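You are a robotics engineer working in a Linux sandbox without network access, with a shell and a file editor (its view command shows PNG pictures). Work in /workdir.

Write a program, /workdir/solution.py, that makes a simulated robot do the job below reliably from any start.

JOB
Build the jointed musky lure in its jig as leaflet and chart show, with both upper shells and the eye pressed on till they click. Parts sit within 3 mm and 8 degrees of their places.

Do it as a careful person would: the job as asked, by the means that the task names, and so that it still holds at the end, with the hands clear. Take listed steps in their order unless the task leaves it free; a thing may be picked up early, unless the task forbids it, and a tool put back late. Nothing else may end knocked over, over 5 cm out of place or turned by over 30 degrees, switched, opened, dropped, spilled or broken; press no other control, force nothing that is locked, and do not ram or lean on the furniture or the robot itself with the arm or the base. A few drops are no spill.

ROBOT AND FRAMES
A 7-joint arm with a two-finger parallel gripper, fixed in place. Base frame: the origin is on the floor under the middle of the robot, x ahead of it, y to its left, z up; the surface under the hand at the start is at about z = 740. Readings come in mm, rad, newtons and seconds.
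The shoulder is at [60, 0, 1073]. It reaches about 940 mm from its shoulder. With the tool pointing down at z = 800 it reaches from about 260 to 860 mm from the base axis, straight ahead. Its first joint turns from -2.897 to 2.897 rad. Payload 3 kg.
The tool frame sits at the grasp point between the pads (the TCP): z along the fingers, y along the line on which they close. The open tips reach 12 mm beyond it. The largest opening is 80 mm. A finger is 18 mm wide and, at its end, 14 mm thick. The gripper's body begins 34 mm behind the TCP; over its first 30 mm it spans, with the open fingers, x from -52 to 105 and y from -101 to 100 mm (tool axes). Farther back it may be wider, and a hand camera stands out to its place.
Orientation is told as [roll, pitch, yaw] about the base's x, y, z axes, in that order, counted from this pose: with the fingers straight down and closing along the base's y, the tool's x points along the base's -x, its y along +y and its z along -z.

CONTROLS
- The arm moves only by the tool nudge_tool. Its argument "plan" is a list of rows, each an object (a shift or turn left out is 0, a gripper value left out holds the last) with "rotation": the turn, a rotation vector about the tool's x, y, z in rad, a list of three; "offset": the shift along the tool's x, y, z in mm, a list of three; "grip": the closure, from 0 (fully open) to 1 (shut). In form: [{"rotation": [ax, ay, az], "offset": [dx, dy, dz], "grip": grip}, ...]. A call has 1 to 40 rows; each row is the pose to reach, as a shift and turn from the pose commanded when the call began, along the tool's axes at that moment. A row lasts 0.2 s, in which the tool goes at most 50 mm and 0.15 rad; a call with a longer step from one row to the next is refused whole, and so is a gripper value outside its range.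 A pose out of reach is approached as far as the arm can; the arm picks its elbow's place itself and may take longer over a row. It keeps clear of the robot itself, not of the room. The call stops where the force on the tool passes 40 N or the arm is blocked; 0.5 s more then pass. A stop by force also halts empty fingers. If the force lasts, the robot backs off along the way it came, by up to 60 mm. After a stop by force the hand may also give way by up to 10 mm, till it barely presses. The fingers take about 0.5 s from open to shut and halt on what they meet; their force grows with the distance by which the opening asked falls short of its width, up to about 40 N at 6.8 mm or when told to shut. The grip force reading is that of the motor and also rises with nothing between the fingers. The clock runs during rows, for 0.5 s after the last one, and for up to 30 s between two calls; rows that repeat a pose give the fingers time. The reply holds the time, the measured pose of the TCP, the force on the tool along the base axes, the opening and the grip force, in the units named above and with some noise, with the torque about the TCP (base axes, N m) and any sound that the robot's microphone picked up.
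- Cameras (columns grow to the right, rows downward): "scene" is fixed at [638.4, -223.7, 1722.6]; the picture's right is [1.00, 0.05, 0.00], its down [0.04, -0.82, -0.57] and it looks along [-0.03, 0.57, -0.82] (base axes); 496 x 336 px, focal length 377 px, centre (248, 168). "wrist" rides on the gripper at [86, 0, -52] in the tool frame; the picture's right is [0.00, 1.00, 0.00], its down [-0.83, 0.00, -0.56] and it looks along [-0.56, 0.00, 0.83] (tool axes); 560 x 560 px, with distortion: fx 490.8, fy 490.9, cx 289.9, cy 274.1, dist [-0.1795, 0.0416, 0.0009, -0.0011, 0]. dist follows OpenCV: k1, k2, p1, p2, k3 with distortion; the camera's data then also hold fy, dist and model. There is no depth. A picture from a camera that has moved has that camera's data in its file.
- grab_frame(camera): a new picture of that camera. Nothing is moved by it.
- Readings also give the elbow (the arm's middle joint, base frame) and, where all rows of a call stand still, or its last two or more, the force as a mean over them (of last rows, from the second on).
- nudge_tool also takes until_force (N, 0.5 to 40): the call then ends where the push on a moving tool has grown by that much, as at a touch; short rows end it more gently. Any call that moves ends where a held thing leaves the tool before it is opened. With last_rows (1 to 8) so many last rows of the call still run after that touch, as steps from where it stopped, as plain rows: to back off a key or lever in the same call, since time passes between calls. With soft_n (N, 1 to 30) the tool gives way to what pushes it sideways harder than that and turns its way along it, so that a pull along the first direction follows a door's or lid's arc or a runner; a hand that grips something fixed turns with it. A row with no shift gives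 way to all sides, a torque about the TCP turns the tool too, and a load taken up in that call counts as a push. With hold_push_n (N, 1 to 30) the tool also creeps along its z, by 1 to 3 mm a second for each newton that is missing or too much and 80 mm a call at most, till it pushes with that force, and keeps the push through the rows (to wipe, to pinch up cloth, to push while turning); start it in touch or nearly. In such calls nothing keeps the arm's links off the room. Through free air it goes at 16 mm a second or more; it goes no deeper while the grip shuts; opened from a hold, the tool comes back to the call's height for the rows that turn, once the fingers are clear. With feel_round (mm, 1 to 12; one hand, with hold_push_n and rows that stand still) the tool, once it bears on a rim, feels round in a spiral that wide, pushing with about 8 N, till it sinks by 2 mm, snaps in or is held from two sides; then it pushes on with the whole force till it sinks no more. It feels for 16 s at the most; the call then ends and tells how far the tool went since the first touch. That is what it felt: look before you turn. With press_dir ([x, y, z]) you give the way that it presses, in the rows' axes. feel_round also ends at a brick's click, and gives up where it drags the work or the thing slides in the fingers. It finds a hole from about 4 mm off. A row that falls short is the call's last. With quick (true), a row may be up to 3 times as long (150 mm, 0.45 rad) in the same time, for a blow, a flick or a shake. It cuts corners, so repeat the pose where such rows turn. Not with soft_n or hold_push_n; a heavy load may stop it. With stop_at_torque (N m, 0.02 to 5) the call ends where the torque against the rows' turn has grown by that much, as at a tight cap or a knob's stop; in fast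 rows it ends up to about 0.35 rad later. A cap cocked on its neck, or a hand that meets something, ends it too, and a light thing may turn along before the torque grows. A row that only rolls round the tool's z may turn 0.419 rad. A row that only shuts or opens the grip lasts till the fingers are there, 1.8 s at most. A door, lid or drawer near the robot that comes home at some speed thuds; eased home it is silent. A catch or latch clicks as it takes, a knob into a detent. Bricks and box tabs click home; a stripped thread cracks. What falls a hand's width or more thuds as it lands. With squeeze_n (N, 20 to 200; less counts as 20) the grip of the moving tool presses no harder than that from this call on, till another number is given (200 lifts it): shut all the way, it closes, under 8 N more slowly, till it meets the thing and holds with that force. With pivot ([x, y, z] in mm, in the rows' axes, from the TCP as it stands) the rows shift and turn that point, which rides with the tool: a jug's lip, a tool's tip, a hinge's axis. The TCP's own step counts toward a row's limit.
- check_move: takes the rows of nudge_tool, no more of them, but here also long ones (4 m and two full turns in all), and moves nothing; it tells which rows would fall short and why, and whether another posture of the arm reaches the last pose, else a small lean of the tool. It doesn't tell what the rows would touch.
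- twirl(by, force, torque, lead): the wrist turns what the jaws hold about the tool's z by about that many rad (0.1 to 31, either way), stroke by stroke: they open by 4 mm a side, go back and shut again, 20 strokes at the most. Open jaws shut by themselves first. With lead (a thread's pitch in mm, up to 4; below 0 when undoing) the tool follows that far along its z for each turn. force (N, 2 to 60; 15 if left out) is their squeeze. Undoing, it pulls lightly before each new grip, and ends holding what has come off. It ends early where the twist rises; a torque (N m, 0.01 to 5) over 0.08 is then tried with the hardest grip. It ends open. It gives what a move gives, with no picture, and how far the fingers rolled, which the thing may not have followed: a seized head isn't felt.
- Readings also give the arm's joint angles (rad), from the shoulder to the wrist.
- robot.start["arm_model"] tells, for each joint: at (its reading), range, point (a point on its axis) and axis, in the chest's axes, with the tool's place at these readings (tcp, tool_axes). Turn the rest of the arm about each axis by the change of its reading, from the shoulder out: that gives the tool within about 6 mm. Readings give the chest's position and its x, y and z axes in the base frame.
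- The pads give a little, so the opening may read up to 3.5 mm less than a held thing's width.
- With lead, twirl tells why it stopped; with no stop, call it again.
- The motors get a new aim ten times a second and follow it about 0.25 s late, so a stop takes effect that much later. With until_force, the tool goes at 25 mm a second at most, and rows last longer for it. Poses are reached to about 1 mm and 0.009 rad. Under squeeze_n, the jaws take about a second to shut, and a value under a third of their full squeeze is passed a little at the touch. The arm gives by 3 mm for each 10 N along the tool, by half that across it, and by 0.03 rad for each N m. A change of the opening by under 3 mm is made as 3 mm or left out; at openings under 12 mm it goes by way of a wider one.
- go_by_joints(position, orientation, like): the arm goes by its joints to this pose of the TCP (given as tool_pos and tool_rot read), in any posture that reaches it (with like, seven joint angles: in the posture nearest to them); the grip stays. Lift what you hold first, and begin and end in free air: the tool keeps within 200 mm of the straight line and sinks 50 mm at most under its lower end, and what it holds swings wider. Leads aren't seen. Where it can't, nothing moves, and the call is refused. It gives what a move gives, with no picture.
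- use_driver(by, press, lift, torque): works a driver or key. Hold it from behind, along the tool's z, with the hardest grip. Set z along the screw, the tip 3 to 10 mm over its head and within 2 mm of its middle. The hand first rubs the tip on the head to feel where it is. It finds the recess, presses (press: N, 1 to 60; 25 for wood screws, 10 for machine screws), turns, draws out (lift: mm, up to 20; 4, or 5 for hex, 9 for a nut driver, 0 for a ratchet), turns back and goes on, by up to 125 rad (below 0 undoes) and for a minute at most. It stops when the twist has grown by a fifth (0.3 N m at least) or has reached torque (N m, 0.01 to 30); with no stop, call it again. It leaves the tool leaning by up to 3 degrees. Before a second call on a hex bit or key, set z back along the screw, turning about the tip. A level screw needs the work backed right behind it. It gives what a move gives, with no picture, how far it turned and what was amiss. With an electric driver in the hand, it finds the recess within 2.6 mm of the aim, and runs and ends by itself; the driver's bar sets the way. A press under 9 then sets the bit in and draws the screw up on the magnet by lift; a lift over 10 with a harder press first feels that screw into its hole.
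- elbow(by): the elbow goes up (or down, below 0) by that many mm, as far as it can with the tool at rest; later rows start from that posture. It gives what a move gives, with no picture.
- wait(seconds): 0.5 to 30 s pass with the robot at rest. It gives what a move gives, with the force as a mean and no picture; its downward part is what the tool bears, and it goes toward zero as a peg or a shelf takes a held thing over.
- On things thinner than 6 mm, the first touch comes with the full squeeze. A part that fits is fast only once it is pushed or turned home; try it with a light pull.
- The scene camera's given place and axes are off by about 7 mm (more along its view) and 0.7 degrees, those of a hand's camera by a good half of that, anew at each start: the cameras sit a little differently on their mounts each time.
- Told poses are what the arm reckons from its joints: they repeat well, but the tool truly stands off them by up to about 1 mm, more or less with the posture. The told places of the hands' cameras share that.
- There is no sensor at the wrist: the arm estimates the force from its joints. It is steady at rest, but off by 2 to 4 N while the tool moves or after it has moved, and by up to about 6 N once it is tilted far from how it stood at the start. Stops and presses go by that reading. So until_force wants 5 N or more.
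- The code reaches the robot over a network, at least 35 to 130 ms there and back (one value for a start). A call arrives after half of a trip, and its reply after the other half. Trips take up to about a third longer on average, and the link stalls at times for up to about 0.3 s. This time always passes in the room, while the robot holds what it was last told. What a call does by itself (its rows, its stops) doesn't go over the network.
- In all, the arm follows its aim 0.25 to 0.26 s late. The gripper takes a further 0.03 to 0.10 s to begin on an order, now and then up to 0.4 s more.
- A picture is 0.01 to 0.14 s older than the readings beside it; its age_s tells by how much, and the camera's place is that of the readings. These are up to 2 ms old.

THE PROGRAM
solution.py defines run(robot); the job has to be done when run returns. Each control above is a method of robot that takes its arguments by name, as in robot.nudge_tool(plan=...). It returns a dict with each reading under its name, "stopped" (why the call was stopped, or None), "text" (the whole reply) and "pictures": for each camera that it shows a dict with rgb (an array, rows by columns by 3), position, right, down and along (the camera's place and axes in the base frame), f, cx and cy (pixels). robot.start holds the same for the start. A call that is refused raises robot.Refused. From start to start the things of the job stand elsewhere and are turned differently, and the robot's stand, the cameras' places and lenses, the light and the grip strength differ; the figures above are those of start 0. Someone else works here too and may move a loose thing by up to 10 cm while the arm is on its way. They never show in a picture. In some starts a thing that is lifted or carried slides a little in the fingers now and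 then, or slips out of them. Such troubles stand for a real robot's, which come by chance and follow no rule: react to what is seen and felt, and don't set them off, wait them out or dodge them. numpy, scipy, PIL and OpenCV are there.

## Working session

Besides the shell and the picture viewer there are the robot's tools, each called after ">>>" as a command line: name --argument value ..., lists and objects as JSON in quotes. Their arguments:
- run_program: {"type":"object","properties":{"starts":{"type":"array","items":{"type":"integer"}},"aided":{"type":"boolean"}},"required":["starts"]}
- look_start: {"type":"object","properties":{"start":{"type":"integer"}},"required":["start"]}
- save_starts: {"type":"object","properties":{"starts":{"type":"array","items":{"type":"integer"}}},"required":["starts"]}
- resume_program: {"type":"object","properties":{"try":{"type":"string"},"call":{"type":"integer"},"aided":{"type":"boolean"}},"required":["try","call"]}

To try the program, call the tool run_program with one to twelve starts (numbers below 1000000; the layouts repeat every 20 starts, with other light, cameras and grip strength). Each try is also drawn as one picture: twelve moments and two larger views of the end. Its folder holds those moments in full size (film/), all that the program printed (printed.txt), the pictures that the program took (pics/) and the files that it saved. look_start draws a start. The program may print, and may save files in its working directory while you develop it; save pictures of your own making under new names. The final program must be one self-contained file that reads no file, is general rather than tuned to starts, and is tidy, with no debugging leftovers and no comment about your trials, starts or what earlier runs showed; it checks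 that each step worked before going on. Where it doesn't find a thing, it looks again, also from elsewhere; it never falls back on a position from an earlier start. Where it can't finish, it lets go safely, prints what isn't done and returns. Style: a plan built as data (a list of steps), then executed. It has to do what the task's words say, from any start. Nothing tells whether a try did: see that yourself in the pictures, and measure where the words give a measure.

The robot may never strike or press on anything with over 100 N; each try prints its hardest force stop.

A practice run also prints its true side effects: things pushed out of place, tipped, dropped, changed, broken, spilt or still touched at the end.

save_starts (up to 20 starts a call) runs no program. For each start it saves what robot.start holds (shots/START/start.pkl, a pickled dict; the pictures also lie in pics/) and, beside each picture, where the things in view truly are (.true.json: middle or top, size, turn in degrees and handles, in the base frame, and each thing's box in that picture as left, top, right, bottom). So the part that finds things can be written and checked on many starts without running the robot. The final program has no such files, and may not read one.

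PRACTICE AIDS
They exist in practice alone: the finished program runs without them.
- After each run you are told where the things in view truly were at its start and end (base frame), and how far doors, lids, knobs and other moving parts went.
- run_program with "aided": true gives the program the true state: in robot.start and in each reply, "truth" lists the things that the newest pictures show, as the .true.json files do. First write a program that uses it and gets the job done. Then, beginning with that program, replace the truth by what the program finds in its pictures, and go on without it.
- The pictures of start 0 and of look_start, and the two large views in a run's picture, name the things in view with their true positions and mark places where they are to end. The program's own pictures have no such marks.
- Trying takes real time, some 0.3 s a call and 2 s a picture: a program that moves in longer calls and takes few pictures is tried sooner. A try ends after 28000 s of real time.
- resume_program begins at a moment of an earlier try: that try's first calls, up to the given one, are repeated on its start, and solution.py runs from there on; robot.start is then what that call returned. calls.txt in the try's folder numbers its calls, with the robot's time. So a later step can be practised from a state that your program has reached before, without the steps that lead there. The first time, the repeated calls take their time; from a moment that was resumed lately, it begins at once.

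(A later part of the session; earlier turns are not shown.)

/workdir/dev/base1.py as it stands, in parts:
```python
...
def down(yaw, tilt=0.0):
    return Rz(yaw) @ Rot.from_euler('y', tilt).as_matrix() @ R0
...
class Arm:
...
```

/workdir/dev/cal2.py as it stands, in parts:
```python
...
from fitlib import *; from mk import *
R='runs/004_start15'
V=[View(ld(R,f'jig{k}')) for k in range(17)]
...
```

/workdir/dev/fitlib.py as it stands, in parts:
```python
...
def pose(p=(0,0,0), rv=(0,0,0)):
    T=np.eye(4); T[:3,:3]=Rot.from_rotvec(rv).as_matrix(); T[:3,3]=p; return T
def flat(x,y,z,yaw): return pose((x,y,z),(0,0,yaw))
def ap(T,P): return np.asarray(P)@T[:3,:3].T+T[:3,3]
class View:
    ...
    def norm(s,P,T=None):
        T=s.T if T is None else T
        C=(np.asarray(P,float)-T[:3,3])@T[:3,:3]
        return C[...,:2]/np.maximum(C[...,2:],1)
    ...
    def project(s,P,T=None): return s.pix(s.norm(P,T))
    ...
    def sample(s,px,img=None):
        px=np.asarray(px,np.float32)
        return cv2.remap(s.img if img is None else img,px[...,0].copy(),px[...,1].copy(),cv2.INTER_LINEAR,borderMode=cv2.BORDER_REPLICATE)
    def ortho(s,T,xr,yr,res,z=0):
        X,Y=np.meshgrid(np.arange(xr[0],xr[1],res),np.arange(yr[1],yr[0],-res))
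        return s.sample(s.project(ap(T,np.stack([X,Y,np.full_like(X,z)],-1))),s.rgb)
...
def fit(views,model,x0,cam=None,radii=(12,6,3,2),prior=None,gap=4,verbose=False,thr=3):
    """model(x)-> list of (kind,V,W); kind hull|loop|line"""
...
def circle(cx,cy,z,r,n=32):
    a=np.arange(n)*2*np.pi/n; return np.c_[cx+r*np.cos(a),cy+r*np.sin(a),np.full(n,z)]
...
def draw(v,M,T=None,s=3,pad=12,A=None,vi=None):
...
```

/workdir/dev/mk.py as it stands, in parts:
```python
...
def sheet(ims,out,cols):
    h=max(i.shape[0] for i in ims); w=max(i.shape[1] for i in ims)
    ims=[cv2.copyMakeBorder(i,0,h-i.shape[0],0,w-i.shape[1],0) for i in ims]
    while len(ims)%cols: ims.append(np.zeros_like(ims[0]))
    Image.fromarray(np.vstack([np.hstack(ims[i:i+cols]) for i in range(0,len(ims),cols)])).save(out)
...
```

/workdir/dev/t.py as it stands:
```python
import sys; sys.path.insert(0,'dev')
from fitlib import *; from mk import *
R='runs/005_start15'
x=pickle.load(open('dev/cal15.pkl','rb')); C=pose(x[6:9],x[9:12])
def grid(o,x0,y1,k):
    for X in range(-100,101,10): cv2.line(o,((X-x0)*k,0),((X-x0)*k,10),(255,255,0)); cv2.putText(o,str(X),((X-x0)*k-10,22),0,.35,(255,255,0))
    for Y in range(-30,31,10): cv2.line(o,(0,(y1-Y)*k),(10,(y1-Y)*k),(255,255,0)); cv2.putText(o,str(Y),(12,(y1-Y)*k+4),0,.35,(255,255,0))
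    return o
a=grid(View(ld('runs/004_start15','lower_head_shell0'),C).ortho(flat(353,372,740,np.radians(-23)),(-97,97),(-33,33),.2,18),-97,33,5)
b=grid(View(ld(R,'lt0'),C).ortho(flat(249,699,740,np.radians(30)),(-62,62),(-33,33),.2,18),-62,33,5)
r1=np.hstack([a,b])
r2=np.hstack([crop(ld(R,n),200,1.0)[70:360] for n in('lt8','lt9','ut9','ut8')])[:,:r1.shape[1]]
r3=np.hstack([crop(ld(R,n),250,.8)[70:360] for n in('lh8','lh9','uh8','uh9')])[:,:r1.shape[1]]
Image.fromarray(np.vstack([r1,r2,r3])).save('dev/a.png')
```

>>> run_program --starts '[15]'

```text
start 15: the program ran to its end; ended at 132 s after 105 calls; force stops 0; side effects: none; picture: runs/005_start15/film.png
truly, at the start (base frame, mm): lower head shell middle [353.0, 372.0, 749.0], turned -23.0 degrees; lower tail shell middle [249.0, 699.0, 749.0], turned 30.0 degrees; wire hanger middle [618.0, 481.0, 748.0], turned -83.0 degrees; wire hanger middle [328.0, 618.0, 748.0], turned 171.0 degrees; wire hanger middle [224.0, 519.0, 748.0], turned -67.0 degrees; joint link middle [489.0, 649.0, 748.0], turned 47.0 degrees; large ballast slug middle [512.0, 233.0, 748.0], turned 75.0 degrees; small ballast slug middle [710.0, 352.0, 748.0], turned -139.0 degrees; rattle chamber middle [486.0, 313.0, 748.0], turned 126.0 degrees; diving lip middle [679.0, 442.0, 763.0], turned -71.0 degrees; upper head shell middle [592.0, 118.0, 751.0], turned -135.0 degrees; upper tail shell middle [776.0, 183.0, 749.0], turned 35.0 degrees; glass eye middle [713.0, 248.0, 745.0], turned -175.0 degrees
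truly, at the end (base frame, mm): lower tail shell middle [249.0, 699.0, 749.0], turned 30.0 degrees; wire hanger middle [618.0, 481.0, 748.0], turned -83.0 degrees; joint link middle [489.0, 649.0, 748.0], turned 47.0 degrees; large ballast slug middle [512.0, 233.0, 748.0], turned 75.0 degrees; small ballast slug middle [710.0, 352.0, 748.0], turned -139.0 degrees; diving lip middle [679.0, 442.0, 763.0], turned -71.0 degrees; upper head shell middle [592.0, 118.0, 751.0], turned -135.0 degrees; upper tail shell middle [776.0, 183.0, 749.0], turned 35.0 degrees; glass eye middle [713.0, 248.0, 745.0], turned -175.0 degrees
.    -0.   ] F [-1.5, 0.8, -0.3] w 79.9 0.1 q [-0.03  0.95  0.39  1.34 -0.4   0.94 -2.15]
ut7 t 85.8 cmd [773.8 182.4 820.8] err [0.3 0.5 0.2] rerr [-0.    -0.002  0.002] F [-0.7, 0.6, -0.8] w 79.9 0.1 q [-0.12  0.98  0.52  1.33 -0.53  0.96 -2.89]
ut8 t 93.1 cmd [718.7 168.4 826.7] err [ 0.2 -0.9  0.2] rerr [-0.003  0.003  0.002] F [-0.2, 0.3, 0.8] w 79.9 0.0 q [ 0.27  0.66 -0.01  2.02  0.12 -0.03 -0.1 ]
ut9 t 95.1 cmd [728.6 211.1 829.6] err [-0.1  0.4 -0.3] rerr [0.002 0.003 0.001] F [-0.8, 1.9, 0.9] w 79.9 0.0 q [ 1.    0.88 -0.7   1.8   0.34  0.39  0.8 ]
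ut10 t 98.4 cmd [747.9 135.6 829.6] err [-0.3  0.3 -0.2] rerr [-0.001 -0.002  0.001] F [-0.8, 0.0, -1.0] w 79.9 0.0 q [-0.32  0.78  0.52  1.81  0.06  0.37 -1.07]
uh0 t 103.0 cmd [577.9 114.9 892.6] err [-0.5 -0.5 -0.1] rerr [ 0.    -0.001 -0.002] F [-0.7, 0.1, -1.6] w 79.9 0.0 q [ 0.09  0.3   0.13  2.13 -0.05  0.91  0.04]
uh1 t 105.8 cmd [582.1 141.9 862.1] err [-0.  -0.4 -0.2] rerr [-0.003 -0.003 -0.002] F [-0.7, 0.8, -0.4] w 79.9 0.1 q [ 0.33  0.32 -0.06  2.26  0.03  0.57  1.43]
uh2 t 107.6 cmd [569.1 129.9 862.1] err [-0.4  0.4 -0.3] rerr [ 0.003 -0.004  0.004] F [0.1, 2.1, -0.6] w 79.9 0.0 q [ 0.2   0.28  0.05  2.32 -0.02  0.54  0.74]
uh3 t 109.5 cmd [566.8 112.4 862.1] err [0.  0.2 0.6] rerr [ 0.003 -0.001  0.006] F [-0.4, 0.7, -1.7] w 79.9 0.2 q [ 0.07  0.27  0.14  2.34 -0.07  0.54  0.04]
uh4 t 111.6 cmd [578.1  96.2 862.1] err [ 0.1  0.1 -0.2] rerr [0.003 0.004 0.   ] F [-0.9, 1.2, -0.1] w 79.9 0.1 q [-0.08  0.3   0.25  2.3  -0.13  0.56 -0.73]
uh5 t 113.6 cmd [597.6  92.8 862.1] err [ 0.1 -0.4  0.6] rerr [ 0.001  0.002 -0.   ] F [-0.5, 0.6, -0.6] w 79.9 0.0 q [-0.2   0.35  0.36  2.23 -0.22  0.59 -1.47]
uh6 t 115.7 cmd [613.8 104.1 862.1] err [ 0.   0.4 -0.2] rerr [-0.006  0.004  0.004] F [-1.5, 0.5, 0.0] w 79.9 0.1 q [-0.31  0.42  0.49  2.16 -0.33  0.64 -2.16]
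uh7 t 117.7 cmd [617.2 123.6 862.1] err [-0.2  0.1 -0.1] rerr [-0.003  0.003  0.   ] F [0.8, 0.9, -1.1] w 79.9 0.0 q [-0.41  0.48  0.63  2.13 -0.45  0.68 -2.84]
uh8 t 124.6 cmd [490.9  95.6 849.6] err [-0.3  0.   0.4] rerr [-0.001 -0.001  0.003] F [-1.0, 1.0, 0.3] w 79.9 0.0 q [-0.33  0.26  0.64  2.81  0.44 -0.43 -0.41]
uh9 t 126.7 cmd [509.  170.9 854.6] err [-0.1 -0.8 -0.1] rerr [-0.003 -0.     0.002] F [-0.6, 1.1, -0.4] w 79.9 0.1 q [ 0.64  0.5   0.02  2.1   2.24 -0.57 -1.14]
uh10 t 129.9 cmd [539.1  35.  854.6] err [-0.3  0.  -0. ] rerr [-0.002 -0.003 -0.   ] F [-0.8, 0.2, -0.5] w 79.9 0.0 q [ 0.76  0.25 -0.68  2.48  1.3   0.52 -2.08]
```

```bash
cd /workdir; rm dev/a.png; python3 dev/t.py; grep -c STOP runs/005_start15/printed.txt
```

```text
1
```

View /workdir/dev/a.png

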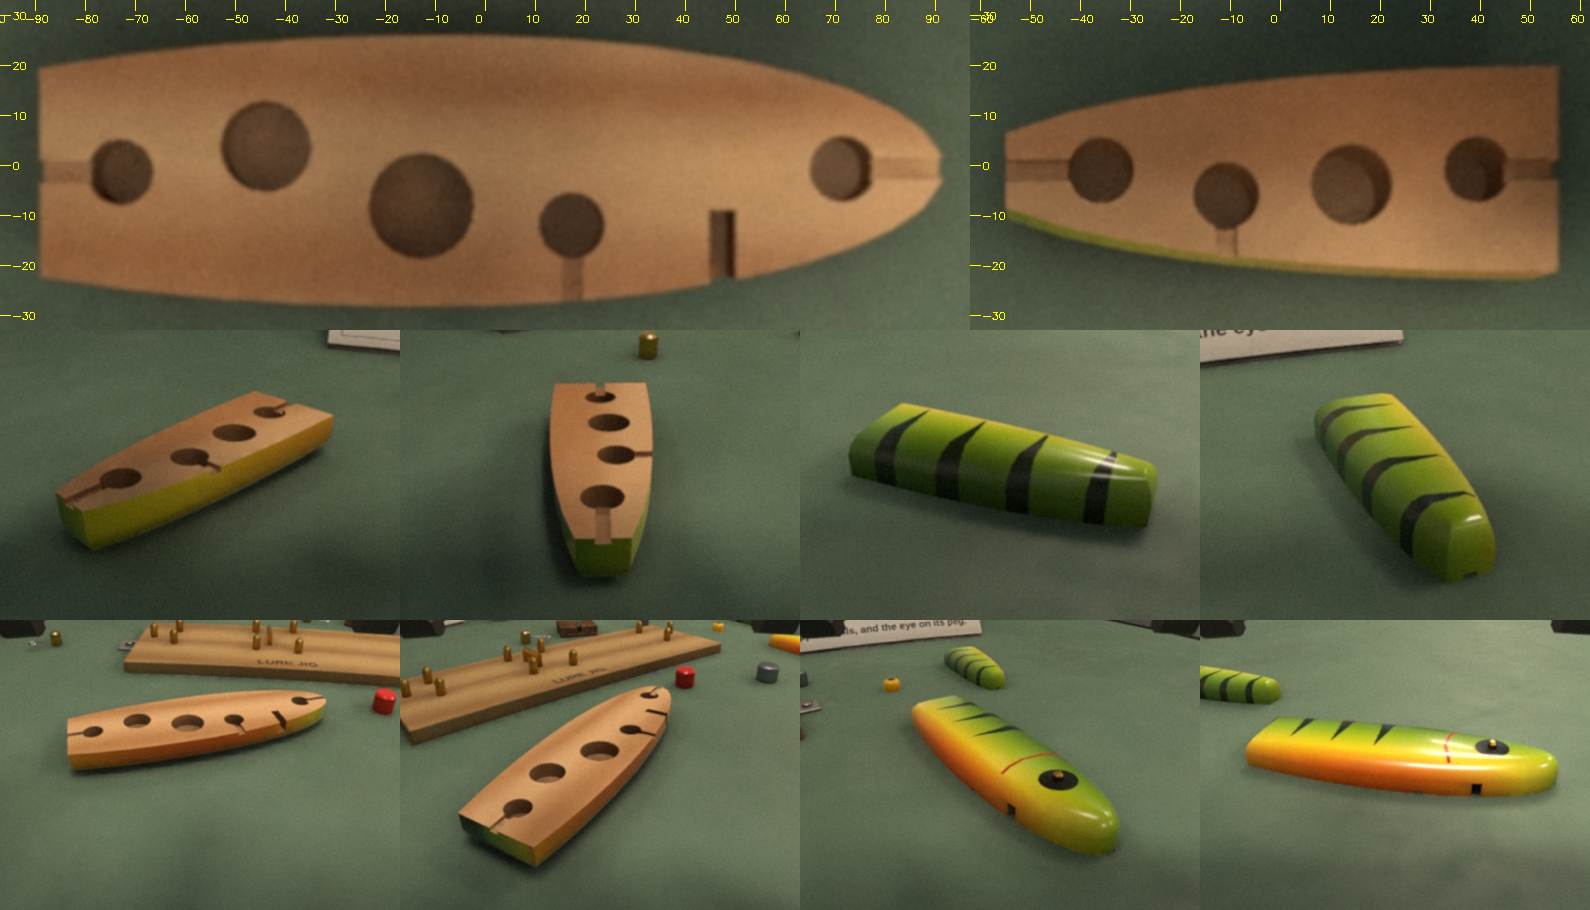

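```bash
cd /workdir; cat > dev/shape1.py <<'E'
import sys; sys.path.insert(0,'dev')
from fitlib import *; from mk import *
from scipy.interpolate import CubicSpline
R='runs/005_start15'
x=pickle.load(open('dev/cal15.pkl','rb')); C=pose(x[6:9],x[9:12])
def go(name,p0,xs,ws,pk,idx):
    V=[View(ld(R,f'{name}{k}'),C) for k in idx]; nw=len(ws); npk=len(pk)
    def model(x):
        T=flat(x[0],x[1],758+x[3],x[2]); X=np.array(xs,float)*x[4]; w=x[5:5+nw]
        xx=np.interp(np.linspace(0,nw-1,3*nw-2),np.arange(nw),X); ww=CubicSpline(X,w)(xx)
        O=np.vstack([np.c_[xx,-ww],np.c_[xx,ww][::-1]]); O=np.c_[O,np.zeros(len(O))]
        M=[('loop',ap(T,O),np.array([-1,1,.2]))]
        for a,b,r in x[5+nw:5+nw+3*npk].reshape(-1,3): M.append(('loop',ap(T,circle(a,b,0,r)),DARK))
        return M
    x0=np.r_[p0,0,1,ws,np.ravel(pk)]; n=len(x0)
    cam=lambda x,i,v: pose(x[n+3*i:n+3*i+3])@v.T
    x,A=fit(V,model,np.r_[x0,np.zeros(3*len(V))],cam,radii=(8,5,3,2),verbose=True,prior=lambda x:x[n:]*2)
    print(name,x[:5],np.degrees(x[2])); print(xs,x[5:5+nw].round(2)); print(x[5+nw:n].reshape(-1,3).round(2).tolist()); print(x[n:].reshape(-1,3).T.round(1))
go('lh',[353.7,370.7,np.radians(-23)],[-90,-70,-50,-30,-10,10,30,50,65,76,84,88,90],[21,23.6,25.4,26.6,27,26.7,25.5,22.3,18,13.3,8,4,2],[(-74,0,6.5),(-45,5,9),(-14,-7,10.5),(16,-11,6.5),(70,0,6.5)],range(11))
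go('lt',[249.8,698.5,np.radians(30)],[-55,-40,-20,0,20,40,55],[7.5,12.5,16.5,18.6,20,20.5,20.5],[(-37,0,6.5),(-12,-5,6.5),(13,-3,8),(38,0,6.5)],range(11))
E
time python3 dev/shape1.py
```

```text
n 3380 med 0.174 per view [0.15, 0.14, 0.18, 0.12, 0.12, 0.18, 0.17, 0.25, 0.24, 0.3, 0.16]
lh [352.849 370.634  -0.39   -0.343   1.006] -22.347265907212083
[-90, -70, -50, -30, -10, 10, 30, 50, 65, 76, 84, 88, 90] [21.88 24.91 26.74 27.76 27.97 27.25 25.42 22.08 18.21 14.04  9.51  5.42  1.67]
[[-74.28, 1.0, 6.48], [-45.12, 5.83, 8.99], [-14.09, -6.45, 10.51], [16.04, -10.69, 6.47], [70.4, -0.03, 6.5]]
[[-0.   0.1  0.  -0.1 -0.1  0.1  0.1  0.   0.   0.  -0.4]
 [-0.   0.   0.2  0.2 -0.1  0.2 -0.2 -0.2  0.   0.4 -0.2]
 [-0.2  0.2 -0.2 -0.1  0.2  0.   0.2  0.5 -0.7 -1.2 -0. ]]
n 3172 med 0.154 per view [0.13, 0.13, 0.16, 0.16, 0.12, 0.14, 0.15, 0.14, 0.27, 0.25, 0.15]
lt [249.45  698.533   0.525  -0.622   1.009] 30.062375809138004
[-55, -40, -20, 0, 20, 40, 55] [ 7.43 12.26 16.07 18.45 19.91 20.68 20.8 ]
[[-36.29, -0.04, 6.54], [-11.14, -5.06, 6.54], [14.05, -3.04, 8.07], [39.26, 0.0, 6.57]]
[[-0.3  0.2 -0.3 -0.3 -0.2  0.1  0.2  0.3 -0.2  0.7  0.1]
 [-0.1 -0.   0.3  0.1 -0.  -0.  -0.2  0.   0.1 -0.1 -0.1]
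 [-0.1 -0.3 -0.3 -0.2  0.1  0.5  0.1  0.2  0.  -1.5  0.4]]
real	0m11.238s
user	0m17.441s
sys	0m0.088s
```

```bash
cd /workdir
cat > dev/shape2.py <<'E'
import sys; sys.path.insert(0,'dev')
from fitlib import *; from mk import *
from scipy.interpolate import CubicSpline, PchipInterpolator
R='runs/005_start15'
x=pickle.load(open('dev/cal15.pkl','rb')); C=pose(x[6:9],x[9:12])
CH=np.array([[.25,.25,.25],[1,-1,0],[.5,.5,-1]]).T
Z=[0,6,11,15,17,18]
def go(name,p0,xs,ws,idx,low=False,prof=None):
    V=[View(ld(R,f'{name}{k}'),C) for k in idx]; nw=len(ws); L=xs[-1]
    def model(x):
        T=flat(x[0],x[1],740,x[2]); X=np.array(xs,float); w=x[3:3+nw]; s=np.r_[1,x[3+nw:8+nw]]; e=np.r_[0,x[8+nw:13+nw]]; e2=np.r_[0,x[13+nw:18+nw]]
        xx=np.interp(np.linspace(0,nw-1,3*nw-2),np.arange(nw),X); ww=PchipInterpolator(X,w)(xx)
        O=[]
        for z,si,ei,fi in zip(Z,s,e,e2):
            x2=xx-ei*(xx+L)/(2*L)+fi*(L-xx)/(2*L)
            O+= [np.c_[x2,sg*ww*si,np.full(len(xx),18-z if low else z)] for sg in(1,-1)]
        M=[('hull',ap(T,np.vstack(O)),CH)]
        if name=='uh': M.append(('loop',ap(T,circle(x[18+nw],x[19+nw],x[21+nw],x[20+nw])),DARK))
        return M
    pr=[.98,.9,.75,.6,.45]
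    x0=np.r_[p0,ws,pr,np.zeros(10),[58,3,9,18]]; n=len(x0)
    cam=lambda x,i,v: pose(x[n+3*i:n+3*i+3])@v.T
    x,A=fit(V,model,np.r_[x0,np.zeros(3*len(V))],cam,radii=(8,5,3,2),verbose=True,prior=lambda x:np.r_[x[n:]*3,(x[3+nw:8+nw]-pr)*3,x[8+nw:18+nw]*.3,(x[18+nw:n]-x0[18+nw:])*.01])
    print(name,x[:3],np.degrees(x[2])); print(xs,x[3:3+nw].round(2)); print(x[3+nw:8+nw],x[8+nw:13+nw],x[13+nw:18+nw],x[18+nw:n])
    return [draw(V[i],model(x),cam(x,i,V[i]),s=2) for i in (3,8)]
H=[-90,-70,-50,-30,-10,10,30,50,65,76,84,88,90],[21,23.6,25.4,26.6,27,26.7,25.5,22.3,18,13.3,8,4,2]
Tl=[-55,-40,-20,0,20,40,55],[7.5,12.5,16.5,18.6,20,20.5,20.5]
ims=go('uh',[592,118,np.radians(-135)],*H,range(11))+go('ut',[776,183,np.radians(35)],*Tl,range(11))
go('lh',[353.3,370.9,np.radians(-22.7)],*H,range(11),True); go('lt',[249.6,698.5,np.radians(30)],*Tl,range(11),True)
E
time python3 dev/shape2.py
cat > dev/t.py <<'E'
import sys; sys.path.insert(0,'dev')
from fitlib import *; from mk import *
R='runs/004_start15'
x=pickle.load(open('dev/cal15.pkl','rb')); C=pose(x[6:9],x[9:12])
def grid(o,x0,y1,k):
    for X in range(-100,101,10): cv2.line(o,((X-x0)*k,0),((X-x0)*k,10),(255,255,0)); cv2.putText(o,str(X),((X-x0)*k-10,22),0,.35,(255,255,0))
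    for Y in range(-50,51,10): cv2.line(o,(0,(y1-Y)*k),(10,(y1-Y)*k),(255,255,0)); cv2.putText(o,str(Y),(12,(y1-Y)*k+4),0,.35,(255,255,0))
    return o
g=lambda o:np.clip(o*1.8,0,255).astype(np.uint8)
T=flat(679,442,740,np.radians(-71))@pose(rv=(0,0,np.pi/2))@pose(rv=(np.pi/2,0,0))
a=grid(g(View(ld(R,'diving_lip3'),C).ortho(T,(-32,32),(-2,46),.125,-2)),-32,46,8)
b=grid(g(View(ld(R,'diving_lip1'),C).ortho(T,(-32,32),(-2,46),.125,2)),-32,46,8)
c=grid(View(ld(R,'wire_hanger0'),C).ortho(flat(224,519,740,np.radians(-67)),(-24,24),(-24,24),.125,9),-24,24,8)
Image.fromarray(np.hstack([a,b,c])).save('dev/a.png')
E
python3 dev/t.py
```

```text
n 2411 med 0.175 per view [0.11, 0.2, 0.18, 0.15, 0.14, 0.18, 0.13, 0.27, 0.23, 0.2, 0.22]
uh [591.287 117.608  -2.362] -135.34535569893688
[-90, -70, -50, -30, -10, 10, 30, 50, 65, 76, 84, 88, 90] [20.74 23.64 25.52 26.64 27.   26.4  24.69 21.59 17.92 13.8   9.28  5.12  1.62]
[1.002 0.97  0.808 0.591 0.269] [-0.136  0.331  2.403  2.538  5.286] [-0.371  0.366  1.929  2.525  0.873] [56.461  3.89   8.58  16.786]
n 2138 med 0.178 per view [0.21, 0.17, 0.22, 0.15, 0.18, 0.23, 0.18, 0.23, 0.16, 0.15, 0.12]
ut [775.448 181.861   0.611] 35.00306284982304
[-55, -40, -20, 0, 20, 40, 55] [ 7.33 12.02 15.72 18.05 19.47 20.23 20.4 ]
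[1.003 0.983 0.853 0.696 0.447] [-0.47  -0.03   1.216  2.553  3.57 ] [-0.293  0.135  1.747  2.539  3.157] [58.  3.  9. 18.]
n 2470 med 0.244 per view [0.15, 0.2, 0.21, 0.17, 0.22, 0.25, 0.75, 0.47, 0.18, 0.37, 0.2]
lh [352.659 370.737  -0.397] -22.74242891288224
[-90, -70, -50, -30, -10, 10, 30, 50, 65, 76, 84, 88, 90] [20.93 24.01 25.87 26.96 27.29 26.69 25.   21.93 18.31 14.44  9.97  6.83  3.49]
[1.011 0.946 0.811 0.627 0.114] [0.429 1.105 1.417 5.102 0.372] [0.141 0.416 0.472 0.576 0.649] [58.  3.  9. 18.]
n 2202 med 0.121 per view [0.12, 0.2, 0.13, 0.12, 0.12, 0.08, 0.08, 0.11, 0.19, 0.18, 0.14]
lt [249.609 698.006   0.525] 30.1036173539983
[-55, -40, -20, 0, 20, 40, 55] [ 7.46 12.24 15.91 18.24 19.69 20.45 20.6 ]
[0.998 0.967 0.809 0.638 0.359] [0.189 0.155 3.19  1.315 1.469] [-0.144  0.113  1.475  3.611  1.635] [58.  3.  9. 18.]
real	0m10.381s
user	0m19.441s
sys	0m0.120s
```

View /workdir/dev/a.png

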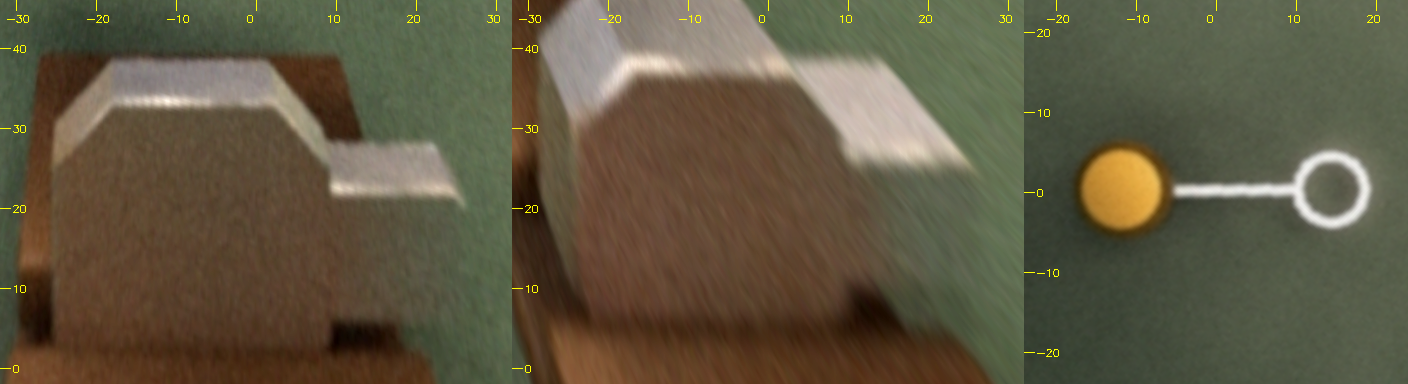

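```bash
cd /workdir
cat dev/base1.py > solution.py; cat >> solution.py <<'E'
def run(robot):
    a=Arm(robot)
    s=robot.start['pictures']['scene']; c=s['position']+s['along']*(740-s['position'][2])/s['along'][2]
    az0=np.arctan2(c[1],c[0]-60); print(c,np.degrees(az0))
    T={}
    for k,d in enumerate(np.radians(np.linspace(-51,51,7))):
        az=np.radians(44)+d
        a.go([([60+430*np.cos(az),430*np.sin(az),1015],down(az))])
        L=robot.grab_frame(camera='wrist'); pickle.dump(L['pictures']['wrist'],open(f'scan{k}.pkl','wb'))
        for t in L['truth']: T[(t['name'],tuple(t['centre']))]=t
    pickle.dump(list(T.values()),open('truth.pkl','wb'))
E
```

```text
(no output)
```

>>> run_program --starts '[0,1,2,3,4,5,6,7,8,9]' --aided true

```text
start 0: the program ran to its end; ended at 10 s after 14 calls; force stops 0; side effects: none; picture: runs/006_start0/film.png
truly, at the start (base frame, mm): lower head shell middle [226.0, 548.0, 749.0], turned 112.0 degrees; lower tail shell middle [282.0, 738.0, 749.0], turned -143.0 degrees; wire hanger middle [426.0, 308.0, 748.0], turned -179.0 degrees; joint link middle [399.0, 369.0, 748.0], turned 31.0 degrees; large ballast slug middle [804.0, 342.0, 748.0], turned -142.0 degrees; small ballast slug middle [565.0, 251.0, 748.0], turned 121.0 degrees; rattle chamber middle [571.0, 518.0, 748.0], turned -151.0 degrees; diving lip middle [731.0, 365.0, 763.0], turned -62.0 degrees; upper head shell middle [897.0, 124.0, 751.0], turned -146.0 degrees; upper tail shell middle [744.0, 210.0, 749.0], turned 29.0 degrees; glass eye middle [693.0, 294.0, 745.0], turned 48.0 degrees
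truly, at the end (base frame, mm): lower head shell middle [226.0, 548.0, 749.0], turned 112.0 degrees; lower tail shell middle [282.0, 738.0, 749.0], turned -143.0 degrees; wire hanger middle [426.0, 308.0, 748.0], turned -179.0 degrees; joint link middle [399.0, 369.0, 748.0], turned 31.0 degrees; large ballast slug middle [804.0, 342.0, 748.0], turned -142.0 degrees; small ballast slug middle [565.0, 251.0, 748.0], turned 121.0 degrees; rattle chamber middle [571.0, 518.0, 748.0], turned -151.0 degrees; diving lip middle [731.0, 365.0, 763.0], turned -62.0 degrees; upper head shell middle [897.0, 124.0, 751.0], turned -146.0 degrees; upper tail shell middle [744.0, 210.0, 749.0], turned 29.0 degrees
[603.2986 460.7177 740.    ] 40.29797389560731

start 1: the program ran to its end; ended at 12 s after 14 calls; force stops 0; side effects: none; picture: runs/006_start1/film.png
truly, at the start (base frame, mm): lower head shell middle [229.0, 395.0, 749.0], turned 66.0 degrees; lower tail shell middle [374.0, 712.0, 749.0], turned 136.0 degrees; wire hanger middle [297.0, 603.0, 748.0], turned -66.0 degrees; wire hanger middle [121.0, 716.0, 748.0], turned -102.0 degrees; joint link middle [549.0, 608.0, 748.0], turned -39.0 degrees; large ballast slug middle [666.0, 227.0, 748.0], turned 22.0 degrees; small ballast slug middle [729.0, 295.0, 748.0], turned 23.0 degrees; rattle chamber middle [392.0, 384.0, 748.0], turned 5.0 degrees; upper head shell middle [407.0, 205.0, 751.0], turned 157.0 degrees; upper tail shell middle [797.0, 336.0, 749.0], turned 101.0 degrees; glass eye middle [576.0, 242.0, 745.0], turned -61.0 degrees; slotted block middle [606.0, 525.0, 747.0], turned -77.0 degrees
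truly, at the end (base frame, mm): lower head shell middle [229.0, 395.0, 749.0], turned 66.0 degrees; lower tail shell middle [374.0, 712.0, 749.0], turned 136.0 degrees; wire hanger middle [297.0, 603.0, 748.0], turned -66.0 degrees; wire hanger middle [312.0, 790.0, 748.0], turned 10.0 degrees; wire hanger middle [121.0, 716.0, 748.0], turned -102.0 degrees; joint link middle [549.0, 608.0, 748.0], turned -39.0 degrees; large ballast slug middle [666.0, 227.0, 748.0], turned 22.0 degrees; rattle chamber middle [392.0, 384.0, 748.0], turned 5.0 degrees; upper head shell middle [407.0, 205.0, 751.0], turned 157.0 degrees; upper tail shell middle [797.0, 336.0, 749.0], turned 101.0 degrees
[485.486  558.6572 740.    ] 52.70628317512403

start 2: the program ran to its end; ended at 14 s after 14 calls; force stops 0; side effects: none; picture: runs/006_start2/film.png
truly, at the start (base frame, mm): lower head shell middle [218.0, 577.0, 749.0], turned 30.0 degrees; lower tail shell middle [364.0, 820.0, 749.0], turned 119.0 degrees; wire hanger middle [441.0, 395.0, 748.0], turned 9.0 degrees; wire hanger middle [314.0, 394.0, 748.0], turned -173.0 degrees; wire hanger middle [221.0, 692.0, 748.0], turned -108.0 degrees; wire hanger middle [402.0, 734.0, 748.0], turned 71.0 degrees; joint link middle [733.0, 451.0, 748.0], turned -30.0 degrees; large ballast slug middle [640.0, 272.0, 748.0], turned 42.0 degrees; small ballast slug middle [469.0, 326.0, 748.0], turned 15.0 degrees; rattle chamber middle [615.0, 530.0, 748.0], turned -50.0 degrees; diving lip middle [691.0, 512.0, 763.0], turned -61.0 degrees; upper head shell middle [727.0, 195.0, 751.0], turned -124.0 degrees; upper tail shell middle [518.0, 236.0, 749.0], turned 68.0 degrees; glass eye middle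 [737.0, 88.0, 745.0], turned 68.0 degrees
truly, at the end (base frame, mm): lower head shell middle [218.0, 577.0, 749.0], turned 30.0 degrees; lower tail shell middle [364.0, 820.0, 749.0], turned 119.0 degrees; wire hanger middle [441.0, 395.0, 748.0], turned 9.0 degrees; wire hanger middle [314.0, 394.0, 748.0], turned -173.0 degrees; wire hanger middle [221.0, 692.0, 748.0], turned -108.0 degrees; joint link middle [733.0, 451.0, 748.0], turned -30.0 degrees; large ballast slug middle [640.0, 272.0, 748.0], turned 42.0 degrees; small ballast slug middle [469.0, 326.0, 748.0], turned 15.0 degrees; rattle chamber middle [615.0, 530.0, 748.0], turned -50.0 degrees; diving lip middle [691.0, 512.0, 763.0], turned -61.0 degrees; upper head shell middle [727.0, 195.0, 751.0], turned -124.0 degrees; upper tail shell middle [518.0, 236.0, 749.0], turned 68.0 degrees; glass eye middle [737.0, 88.0, 745.0], turned 68.0 degrees
[469.172  530.2024 740.    ] 52.34162688045908

start 3: the program ran to its end; ended at 10 s after 14 calls; force stops 0; side effects: none; picture: runs/006_start3/film.png
truly, at the start (base frame, mm): lower head shell middle [306.0, 426.0, 749.0], turned -15.0 degrees; lower tail shell middle [230.0, 650.0, 749.0], turned -150.0 degrees; wire hanger middle [333.0, 623.0, 748.0], turned -42.0 degrees; wire hanger middle [361.0, 822.0, 748.0], turned 75.0 degrees; wire hanger middle [340.0, 735.0, 748.0], turned -70.0 degrees; joint link middle [299.0, 794.0, 748.0], turned -116.0 degrees; large ballast slug middle [424.0, 288.0, 748.0], turned -20.0 degrees; small ballast slug middle [607.0, 137.0, 748.0], turned 3.0 degrees; diving lip middle [719.0, 433.0, 763.0], turned -17.0 degrees; upper head shell middle [829.0, 259.0, 751.0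], turned -56.0 degrees; upper tail shell middle [725.0, 176.0, 749.0], turned -56.0 degrees
truly, at the end (base frame, mm): lower head shell middle [306.0, 426.0, 749.0], turned -15.0 degrees; lower tail shell middle [230.0, 650.0, 749.0], turned -150.0 degrees; wire hanger middle [333.0, 623.0, 748.0], turned -42.0 degrees; wire hanger middle [361.0, 822.0, 748.0], turned 75.0 degrees; wire hanger middle [340.0, 735.0, 748.0], turned -70.0 degrees; joint link middle [299.0, 794.0, 748.0], turned -116.0 degrees; diving lip middle [719.0, 433.0, 763.0], turned -17.0 degrees; upper head shell middle [829.0, 259.0, 751.0], turned -56.0 degrees; upper tail shell middle [725.0, 176.0, 749.0], turned -56.0 degrees
[583.906  444.6892 740.    ] 40.3244587383916

start 4: the program ran to its end; ended at 11 s after 14 calls; force stops 0; side effects: none; picture: runs/006_start4/film.png
truly, at the start (base frame, mm): lower head shell middle [229.0, 414.0, 749.0], turned -29.0 degrees; lower tail shell middle [396.0, 672.0, 749.0], turned 18.0 degrees; wire hanger middle [284.0, 789.0, 748.0], turned 140.0 degrees; wire hanger middle [376.0, 391.0, 748.0], turned 119.0 degrees; wire hanger middle [477.0, 612.0, 748.0], turned -112.0 degrees; wire hanger middle [220.0, 822.0, 748.0], turned 76.0 degrees; joint link middle [294.0, 697.0, 748.0], turned 156.0 degrees; large ballast slug middle [579.0, 577.0, 748.0], turned -93.0 degrees; small ballast slug middle [702.0, 306.0, 748.0], turned -56.0 degrees; rattle chamber middle [757.0, 383.0, 748.0], turned 31.0 degrees; diving lip middle [718.0, 456.0, 763.0], turned -33.0 degrees; upper head shell middle [690.0, 207.0, 751.0], turned 126.0 degrees; upper tail shell middle [662.0, 98.0, 749.0], turned 122.0 degrees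; glass eye middle [761.0, 245.0, 745.0], turned 25.0 degrees
truly, at the end (base frame, mm): lower head shell middle [229.0, 414.0, 749.0], turned -29.0 degrees; lower tail shell middle [396.0, 672.0, 749.0], turned 18.0 degrees; wire hanger middle [284.0, 789.0, 748.0], turned 140.0 degrees; wire hanger middle [477.0, 612.0, 748.0], turned -112.0 degrees; wire hanger middle [220.0, 822.0, 748.0], turned 76.0 degrees; joint link middle [294.0, 697.0, 748.0], turned 156.0 degrees; large ballast slug middle [579.0, 577.0, 748.0], turned -93.0 degrees; upper head shell middle [690.0, 207.0, 751.0], turned 126.0 degrees; upper tail shell middle [662.0, 98.0, 749.0], turned 122.0 degrees
[560.3185 499.7075 740.    ] 44.96499368077903

start 5: the program ran to its end; ended at 13 s after 14 calls; force stops 0; side effects: none; picture: runs/006_start5/film.png
truly, at the start (base frame, mm): lower head shell middle [313.0, 383.0, 749.0], turned -105.0 degrees; lower tail shell middle [237.0, 660.0, 749.0], turned -69.0 degrees; joint link middle [156.0, 554.0, 748.0], turned -70.0 degrees; large ballast slug middle [518.0, 159.0, 748.0], turned -105.0 degrees; small ballast slug middle [478.0, 264.0, 748.0], turned -132.0 degrees; rattle chamber middle [456.0, 356.0, 748.0], turned -133.0 degrees; diving lip middle [624.0, 468.0, 763.0], turned -43.0 degrees; upper head shell middle [836.0, 272.0, 751.0], turned -31.0 degrees; upper tail shell middle [507.0, 602.0, 749.0], turned 111.0 degrees; glass eye middle [586.0, 565.0, 745.0], turned -131.0 degrees
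truly, at the end (base frame, mm): lower head shell middle [313.0, 383.0, 749.0], turned -105.0 degrees; lower tail shell middle [237.0, 660.0, 749.0], turned -69.0 degrees; wire hanger middle [92.0, 787.0, 748.0], turned -57.0 degrees; wire hanger middle [123.0, 681.0, 748.0], turned -135.0 degrees; wire hanger middle [125.0, 810.0, 748.0], turned -56.0 degrees; joint link middle [156.0, 554.0, 748.0], turned -70.0 degrees; large ballast slug middle [518.0, 159.0, 748.0], turned -105.0 degrees; small ballast slug middle [478.0, 264.0, 748.0], turned -132.0 degrees; rattle chamber middle [456.0, 356.0, 748.0], turned -133.0 degrees; diving lip middle [624.0, 468.0, 763.0], turned -43.0 degrees; upper head shell middle [836.0, 272.0, 751.0], turned -31.0 degrees; upper tail shell middle [507.0, 602.0, 749.0], turned 111.0 degrees
[444.914  565.7331 740.    ] 55.7693751285494

start 6: the program ran to its end; ended at 10 s after 14 calls; force stops 0; side effects: none; picture: runs/006_start6/film.png
truly, at the start (base frame, mm): lower head shell middle [218.0, 437.0, 749.0], turned 104.0 degrees; lower tail shell middle [226.0, 645.0, 749.0], turned 108.0 degrees; wire hanger middle [304.0, 681.0, 748.0], turned 12.0 degrees; wire hanger middle [296.0, 503.0, 748.0], turned 138.0 degrees; wire hanger middle [406.0, 660.0, 748.0], turned -27.0 degrees; wire hanger middle [336.0, 786.0, 748.0], turned -72.0 degrees; joint link middle [526.0, 619.0, 748.0], turned -118.0 degrees; large ballast slug middle [745.0, 281.0, 748.0], turned 101.0 degrees; small ballast slug middle [489.0, 580.0, 748.0], turned -149.0 degrees; rattle chamber middle [730.0, 323.0, 748.0], turned 45.0 degrees; diving lip middle [659.0, 466.0, 763.0], turned -75.0 degrees; upper head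 shell middle [565.0, 111.0, 751.0], turned 174.0 degrees; upper tail shell middle [773.0, 80.0, 749.0], turned 31.0 degrees; glass eye middle [838.0, 174.0, 745.0], turned -87.0 degrees
truly, at the end (base frame, mm): lower head shell middle [218.0, 437.0, 749.0], turned 104.0 degrees; lower tail shell middle [226.0, 645.0, 749.0], turned 108.0 degrees; wire hanger middle [304.0, 681.0, 748.0], turned 12.0 degrees; wire hanger middle [406.0, 660.0, 748.0], turned -27.0 degrees; wire hanger middle [336.0, 786.0, 748.0], turned -72.0 degrees; joint link middle [526.0, 619.0, 748.0], turned -118.0 degrees; small ballast slug middle [489.0, 580.0, 748.0], turned -149.0 degrees
[544.1808 490.9775 740.    ] 45.399336176852465

start 7: the program ran to its end; ended at 13 s after 14 calls; force stops 0; side effects: none; picture: runs/006_start7/film.png
truly, at the start (base frame, mm): lower head shell middle [186.0, 701.0, 749.0], turned -45.0 degrees; lower tail shell middle [88.0, 664.0, 749.0], turned -25.0 degrees; joint link middle [458.0, 647.0, 748.0], turned 82.0 degrees; large ballast slug middle [357.0, 450.0, 748.0], turned -21.0 degrees; small ballast slug middle [633.0, 355.0, 748.0], turned -178.0 degrees; rattle chamber middle [689.0, 328.0, 748.0], turned -34.0 degrees; diving lip middle [589.0, 572.0, 763.0], turned -61.0 degrees; upper head shell middle [490.0, 266.0, 751.0], turned 127.0 degrees; upper tail shell middle [758.0, 227.0, 749.0], turned 113.0 degrees; glass eye middle [525.0, 591.0, 745.0], turned -79.0 degrees; slotted block middle [585.0, 570.0, 747.0], turned -61.0 degrees
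truly, at the end (base frame, mm): lower head shell middle [186.0, 701.0, 749.0], turned -45.0 degrees; lower tail shell middle [88.0, 664.0, 749.0], turned -25.0 degrees; joint link middle [458.0, 647.0, 748.0], turned 82.0 degrees; large ballast slug middle [357.0, 450.0, 748.0], turned -21.0 degrees; small ballast slug middle [633.0, 355.0, 748.0], turned -178.0 degrees; rattle chamber middle [689.0, 328.0, 748.0], turned -34.0 degrees; diving lip middle [589.0, 572.0, 763.0], turned -61.0 degrees; upper head shell middle [490.0, 266.0, 751.0], turned 127.0 degrees; upper tail shell middle [758.0, 227.0, 749.0], turned 113.0 degrees
[469.7547 576.571  740.    ] 54.59953235451482

start 8: the program ran to its end; ended at 12 s after 14 calls; force stops 0; side effects: none; picture: runs/006_start8/film.png
truly, at the start (base frame, mm): lower head shell middle [278.0, 808.0, 749.0], turned -43.0 degrees; lower tail shell middle [417.0, 713.0, 749.0], turned -41.0 degrees; wire hanger middle [261.0, 373.0, 748.0], turned 158.0 degrees; joint link middle [684.0, 476.0, 748.0], turned 135.0 degrees; large ballast slug middle [510.0, 639.0, 748.0], turned 153.0 degrees; small ballast slug middle [552.0, 234.0, 748.0], turned 112.0 degrees; rattle chamber middle [750.0, 242.0, 748.0], turned 83.0 degrees; diving lip middle [712.0, 376.0, 763.0], turned -47.0 degrees; upper head shell middle [656.0, 97.0, 751.0], turned 94.0 degrees; upper tail shell middle [852.0, 151.0, 749.0], turned 172.0 degrees; glass eye middle [814.0, 370.0, 745.0], turned -62.0 degrees; slotted block middle [708.0, 372.0, 747.0], turned -47.0 degrees
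truly, at the end (base frame, mm): lower head shell middle [278.0, 808.0, 749.0], turned -43.0 degrees; lower tail shell middle [417.0, 713.0, 749.0], turned -41.0 degrees; wire hanger middle [261.0, 373.0, 748.0], turned 158.0 degrees; wire hanger middle [265.0, 513.0, 748.0], turned 37.0 degrees; wire hanger middle [293.0, 696.0, 748.0], turned 53.0 degrees; wire hanger middle [195.0, 490.0, 748.0], turned 62.0 degrees; joint link middle [684.0, 476.0, 748.0], turned 135.0 degrees; large ballast slug middle [510.0, 639.0, 748.0], turned 153.0 degrees; small ballast slug middle [552.0, 234.0, 748.0], turned 112.0 degrees; rattle chamber middle [750.0, 242.0, 748.0], turned 83.0 degrees; diving lip middle [712.0, 376.0, 763.0], turned -47.0 degrees; upper head shell middle [656.0, 97.0, 751.0], turned 94.0 degrees; upper tail shell middle [852.0, 151.0, 749.0], turned 172.0 degrees; glass eye middle [814.0, 370.0, 745.0], turned -62.0 degrees
[503.7585 528.7855 740.    ] 49.9965176523347

start 9: the program ran to its end; ended at 10 s after 14 calls; force stops 0; side effects: none; picture: runs/006_start9/film.png
truly, at the start (base frame, mm): lower head shell middle [207.0, 690.0, 749.0], turned -53.0 degrees; lower tail shell middle [99.0, 568.0, 749.0], turned 71.0 degrees; wire hanger middle [196.0, 802.0, 748.0], turned 134.0 degrees; wire hanger middle [401.0, 678.0, 748.0], turned -135.0 degrees; wire hanger middle [522.0, 633.0, 748.0], turned -112.0 degrees; wire hanger middle [307.0, 749.0, 748.0], turned 90.0 degrees; joint link middle [356.0, 404.0, 748.0], turned 41.0 degrees; large ballast slug middle [570.0, 568.0, 748.0], turned -88.0 degrees; rattle chamber middle [551.0, 492.0, 748.0], turned -166.0 degrees; diving lip middle [644.0, 422.0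, 763.0], turned -13.0 degrees; upper head shell middle [511.0, 145.0, 751.0], turned 109.0 degrees; upper tail shell middle [773.0, 158.0, 749.0], turned 20.0 degrees
truly, at the end (base frame, mm): lower head shell middle [207.0, 690.0, 749.0], turned -53.0 degrees; lower tail shell middle [99.0, 568.0, 749.0], turned 71.0 degrees; wire hanger middle [196.0, 802.0, 748.0], turned 134.0 degrees; wire hanger middle [401.0, 678.0, 748.0], turned -135.0 degrees; wire hanger middle [522.0, 633.0, 748.0], turned -112.0 degrees; wire hanger middle [307.0, 749.0, 748.0], turned 90.0 degrees; joint link middle [356.0, 404.0, 748.0], turned 41.0 degrees; large ballast slug middle [570.0, 568.0, 748.0], turned -88.0 degrees; rattle chamber middle [551.0, 492.0, 748.0], turned -166.0 degrees; diving lip middle [644.0, 422.0, 763.0], turned -13.0 degrees; upper head shell middle [511.0, 145.0, 751.0], turned 109.0 degrees; upper tail shell middle [773.0, 158.0, 749.0], turned 20.0 degrees
[461.3725 488.3513 740.    ] 50.58345356148895
```

```bash
cd /workdir
cat > dev/t.py <<'E'
import sys; sys.path.insert(0,'dev')
from fitlib import *; from mk import *
ims=[]
for s,k in [(1,3),(2,4),(3,5),(5,6),(8,1),(9,2)]:
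    ims.append(cv2.resize(ld(f'runs/006_start{s}',f'scan{k}')['rgb'][::-1,::-1].copy(),(500,500),interpolation=cv2.INTER_AREA))
sheet(ims,'dev/a.png',3)
def ch(c): c=np.asarray(c,float)+6; return np.stack([np.log(c[...,0]/c[...,1]),np.log(c[...,2]/c[...,1])],-1)
for s in range(10):
    R=f'runs/006_start{s}'; V=[View(ld(R,f'scan{k}')) for k in range(7)]; T=ld(R,'truth')
    A=np.vstack([cv2.GaussianBlur(v.img,(0,0),1.5)[130:370:5,::5].reshape(-1,3) for v in V[1:6]]); c=ch(A); m=np.median(c,0); k=np.linalg.norm(c-m,axis=1)<.17
    out=f'{s} table {m.round(2)} a{np.percentile((c-m)[k,0],[.5,99.5]).round(2)} b{np.percentile((c-m)[k,1],[.5,99.5]).round(2)} G{np.percentile(A[k,1],[1,50,99]).round()}'
    for nm in['large b','rattle','glass','joint','lower h','upper h','slotted','lure ch']:
        for t in T:
            if t['name'].startswith(nm):
                P=np.array(t['centre'],float)
                if nm=='joint': P[:2]+=19*np.array([np.cos(np.radians(t['yaw'])),np.sin(np.radians(t['yaw']))])
                if nm=='lure ch': P+=[-30,-30,-70]
                if nm=='slotted': P[:2]+=15*np.array([np.cos(np.radians(t['yaw'])),np.sin(np.radians(t['yaw']))]); P[2]+=7
                v=min(V,key=lambda v:abs(v.project(P)[0]-290)); col=v.sample(v.project(P)[None,None])[0,0]
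                out+=f' {nm[:3]}{(ch(col)-m).round(2).tolist()}{int(col[1])}'; break
    print(out.replace(', ',','))
E
python3 dev/t.py
```

```text
0 table [-0.11 -0.26] a[-0.04  0.1 ] b[-0.06  0.04] G[ 61. 104. 129.] lar[0.16,0.1]94 rat[1.32,0.01]54 gla[0.22,-0.21]131 joi[0.44,-0.65]68 low[0.4,-0.15]144 upp[-0.03,-0.99]137 slo[0.52,-0.19]61
1 table [-0.14 -0.18] a[-0.04  0.1 ] b[-0.04  0.04] G[ 71. 102. 121.] lar[0.18,0.22]79 rat[1.67,-0.05]31 gla[0.44,-0.68]68 joi[0.4,-0.51]117 low[0.39,-0.15]109 upp[0.03,-0.74]128 slo[0.54,-0.22]49
2 table [-0.14 -0.19] a[-0.03  0.1 ] b[-0.06  0.05] G[ 76. 116. 139.] lar[0.17,0.18]96 rat[1.25,0.06]60 gla[0.41,-0.96]76 joi[0.23,-0.37]112 low[0.41,-0.14]167 upp[0.04,-0.73]184
3 table [-0.15 -0.22] a[-0.03  0.11] b[-0.05  0.03] G[ 62.  95. 119.] lar[0.17,0.18]88 rat[0.61,-0.01]79 gla[0.22,-0.31]88 joi[0.11,-0.02]54 low[0.4,-0.16]147 upp[-0.02,-0.6]120 slo[0.01,-0.01]87
4 table [-0.13 -0.23] a[-0.04  0.1 ] b[-0.07  0.04] G[ 67. 101. 122.] lar[0.16,0.2]84 rat[1.42,0.08]44 gla[0.45,-1.19]156 joi[0.28,-0.74]54 low[0.43,-0.16]112 upp[-0.0,-1.05]157
5 table [-0.19 -0.16] a[-0.04  0.09] b[-0.04  0.04] G[ 85. 129. 148.] lar[0.15,0.2]94 rat[1.46,-0.11]23 gla[0.4,-1.05]111 joi[0.21,-0.68]61 low[0.39,-0.14]157 upp[0.26,-0.75]208 slo[0.52,-0.21]64
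6 table [-0.11 -0.26] a[-0.04  0.11] b[-0.07  0.03] G[ 74. 113. 136.] lar[0.01,0.07]52 rat[1.47,-0.06]22 gla[0.03,-0.05]105 joi[0.24,-0.99]57 low[0.39,-0.15]159 upp[-0.05,-1.4]141 slo[0.52,-0.22]64
7 table [-0.08 -0.26] a[-0.04  0.1 ] b[-0.07  0.04] G[ 73. 113. 137.] lar[0.16,0.2]101 rat[0.87,0.01]71 gla[0.01,-0.01]94 joi[0.06,-0.05]94 low[0.42,-0.17]108 upp[0.13,-0.94]184 slo[0.46,-0.2]48
8 table [-0.11 -0.3 ] a[-0.03  0.1 ] b[-0.06  0.03] G[ 80. 108. 124.] lar[0.12,0.15]80 rat[1.36,-0.08]37 gla[0.22,-0.33]104 joi[0.17,0.06]116 low[0.58,-0.38]47 upp[0.01,-1.01]151 slo[0.43,-0.16]58
9 table [-0.11 -0.24] a[-0.03  0.11] b[-0.07  0.03] G[ 81. 118. 137.] lar[0.1,0.12]78 rat[1.46,-0.01]26 gla[0.47,-1.64]140 joi[0.42,-0.64]122 low[0.51,-0.27]76 upp[-0.01,-1.1]163 slo[0.39,-0.09]66
```

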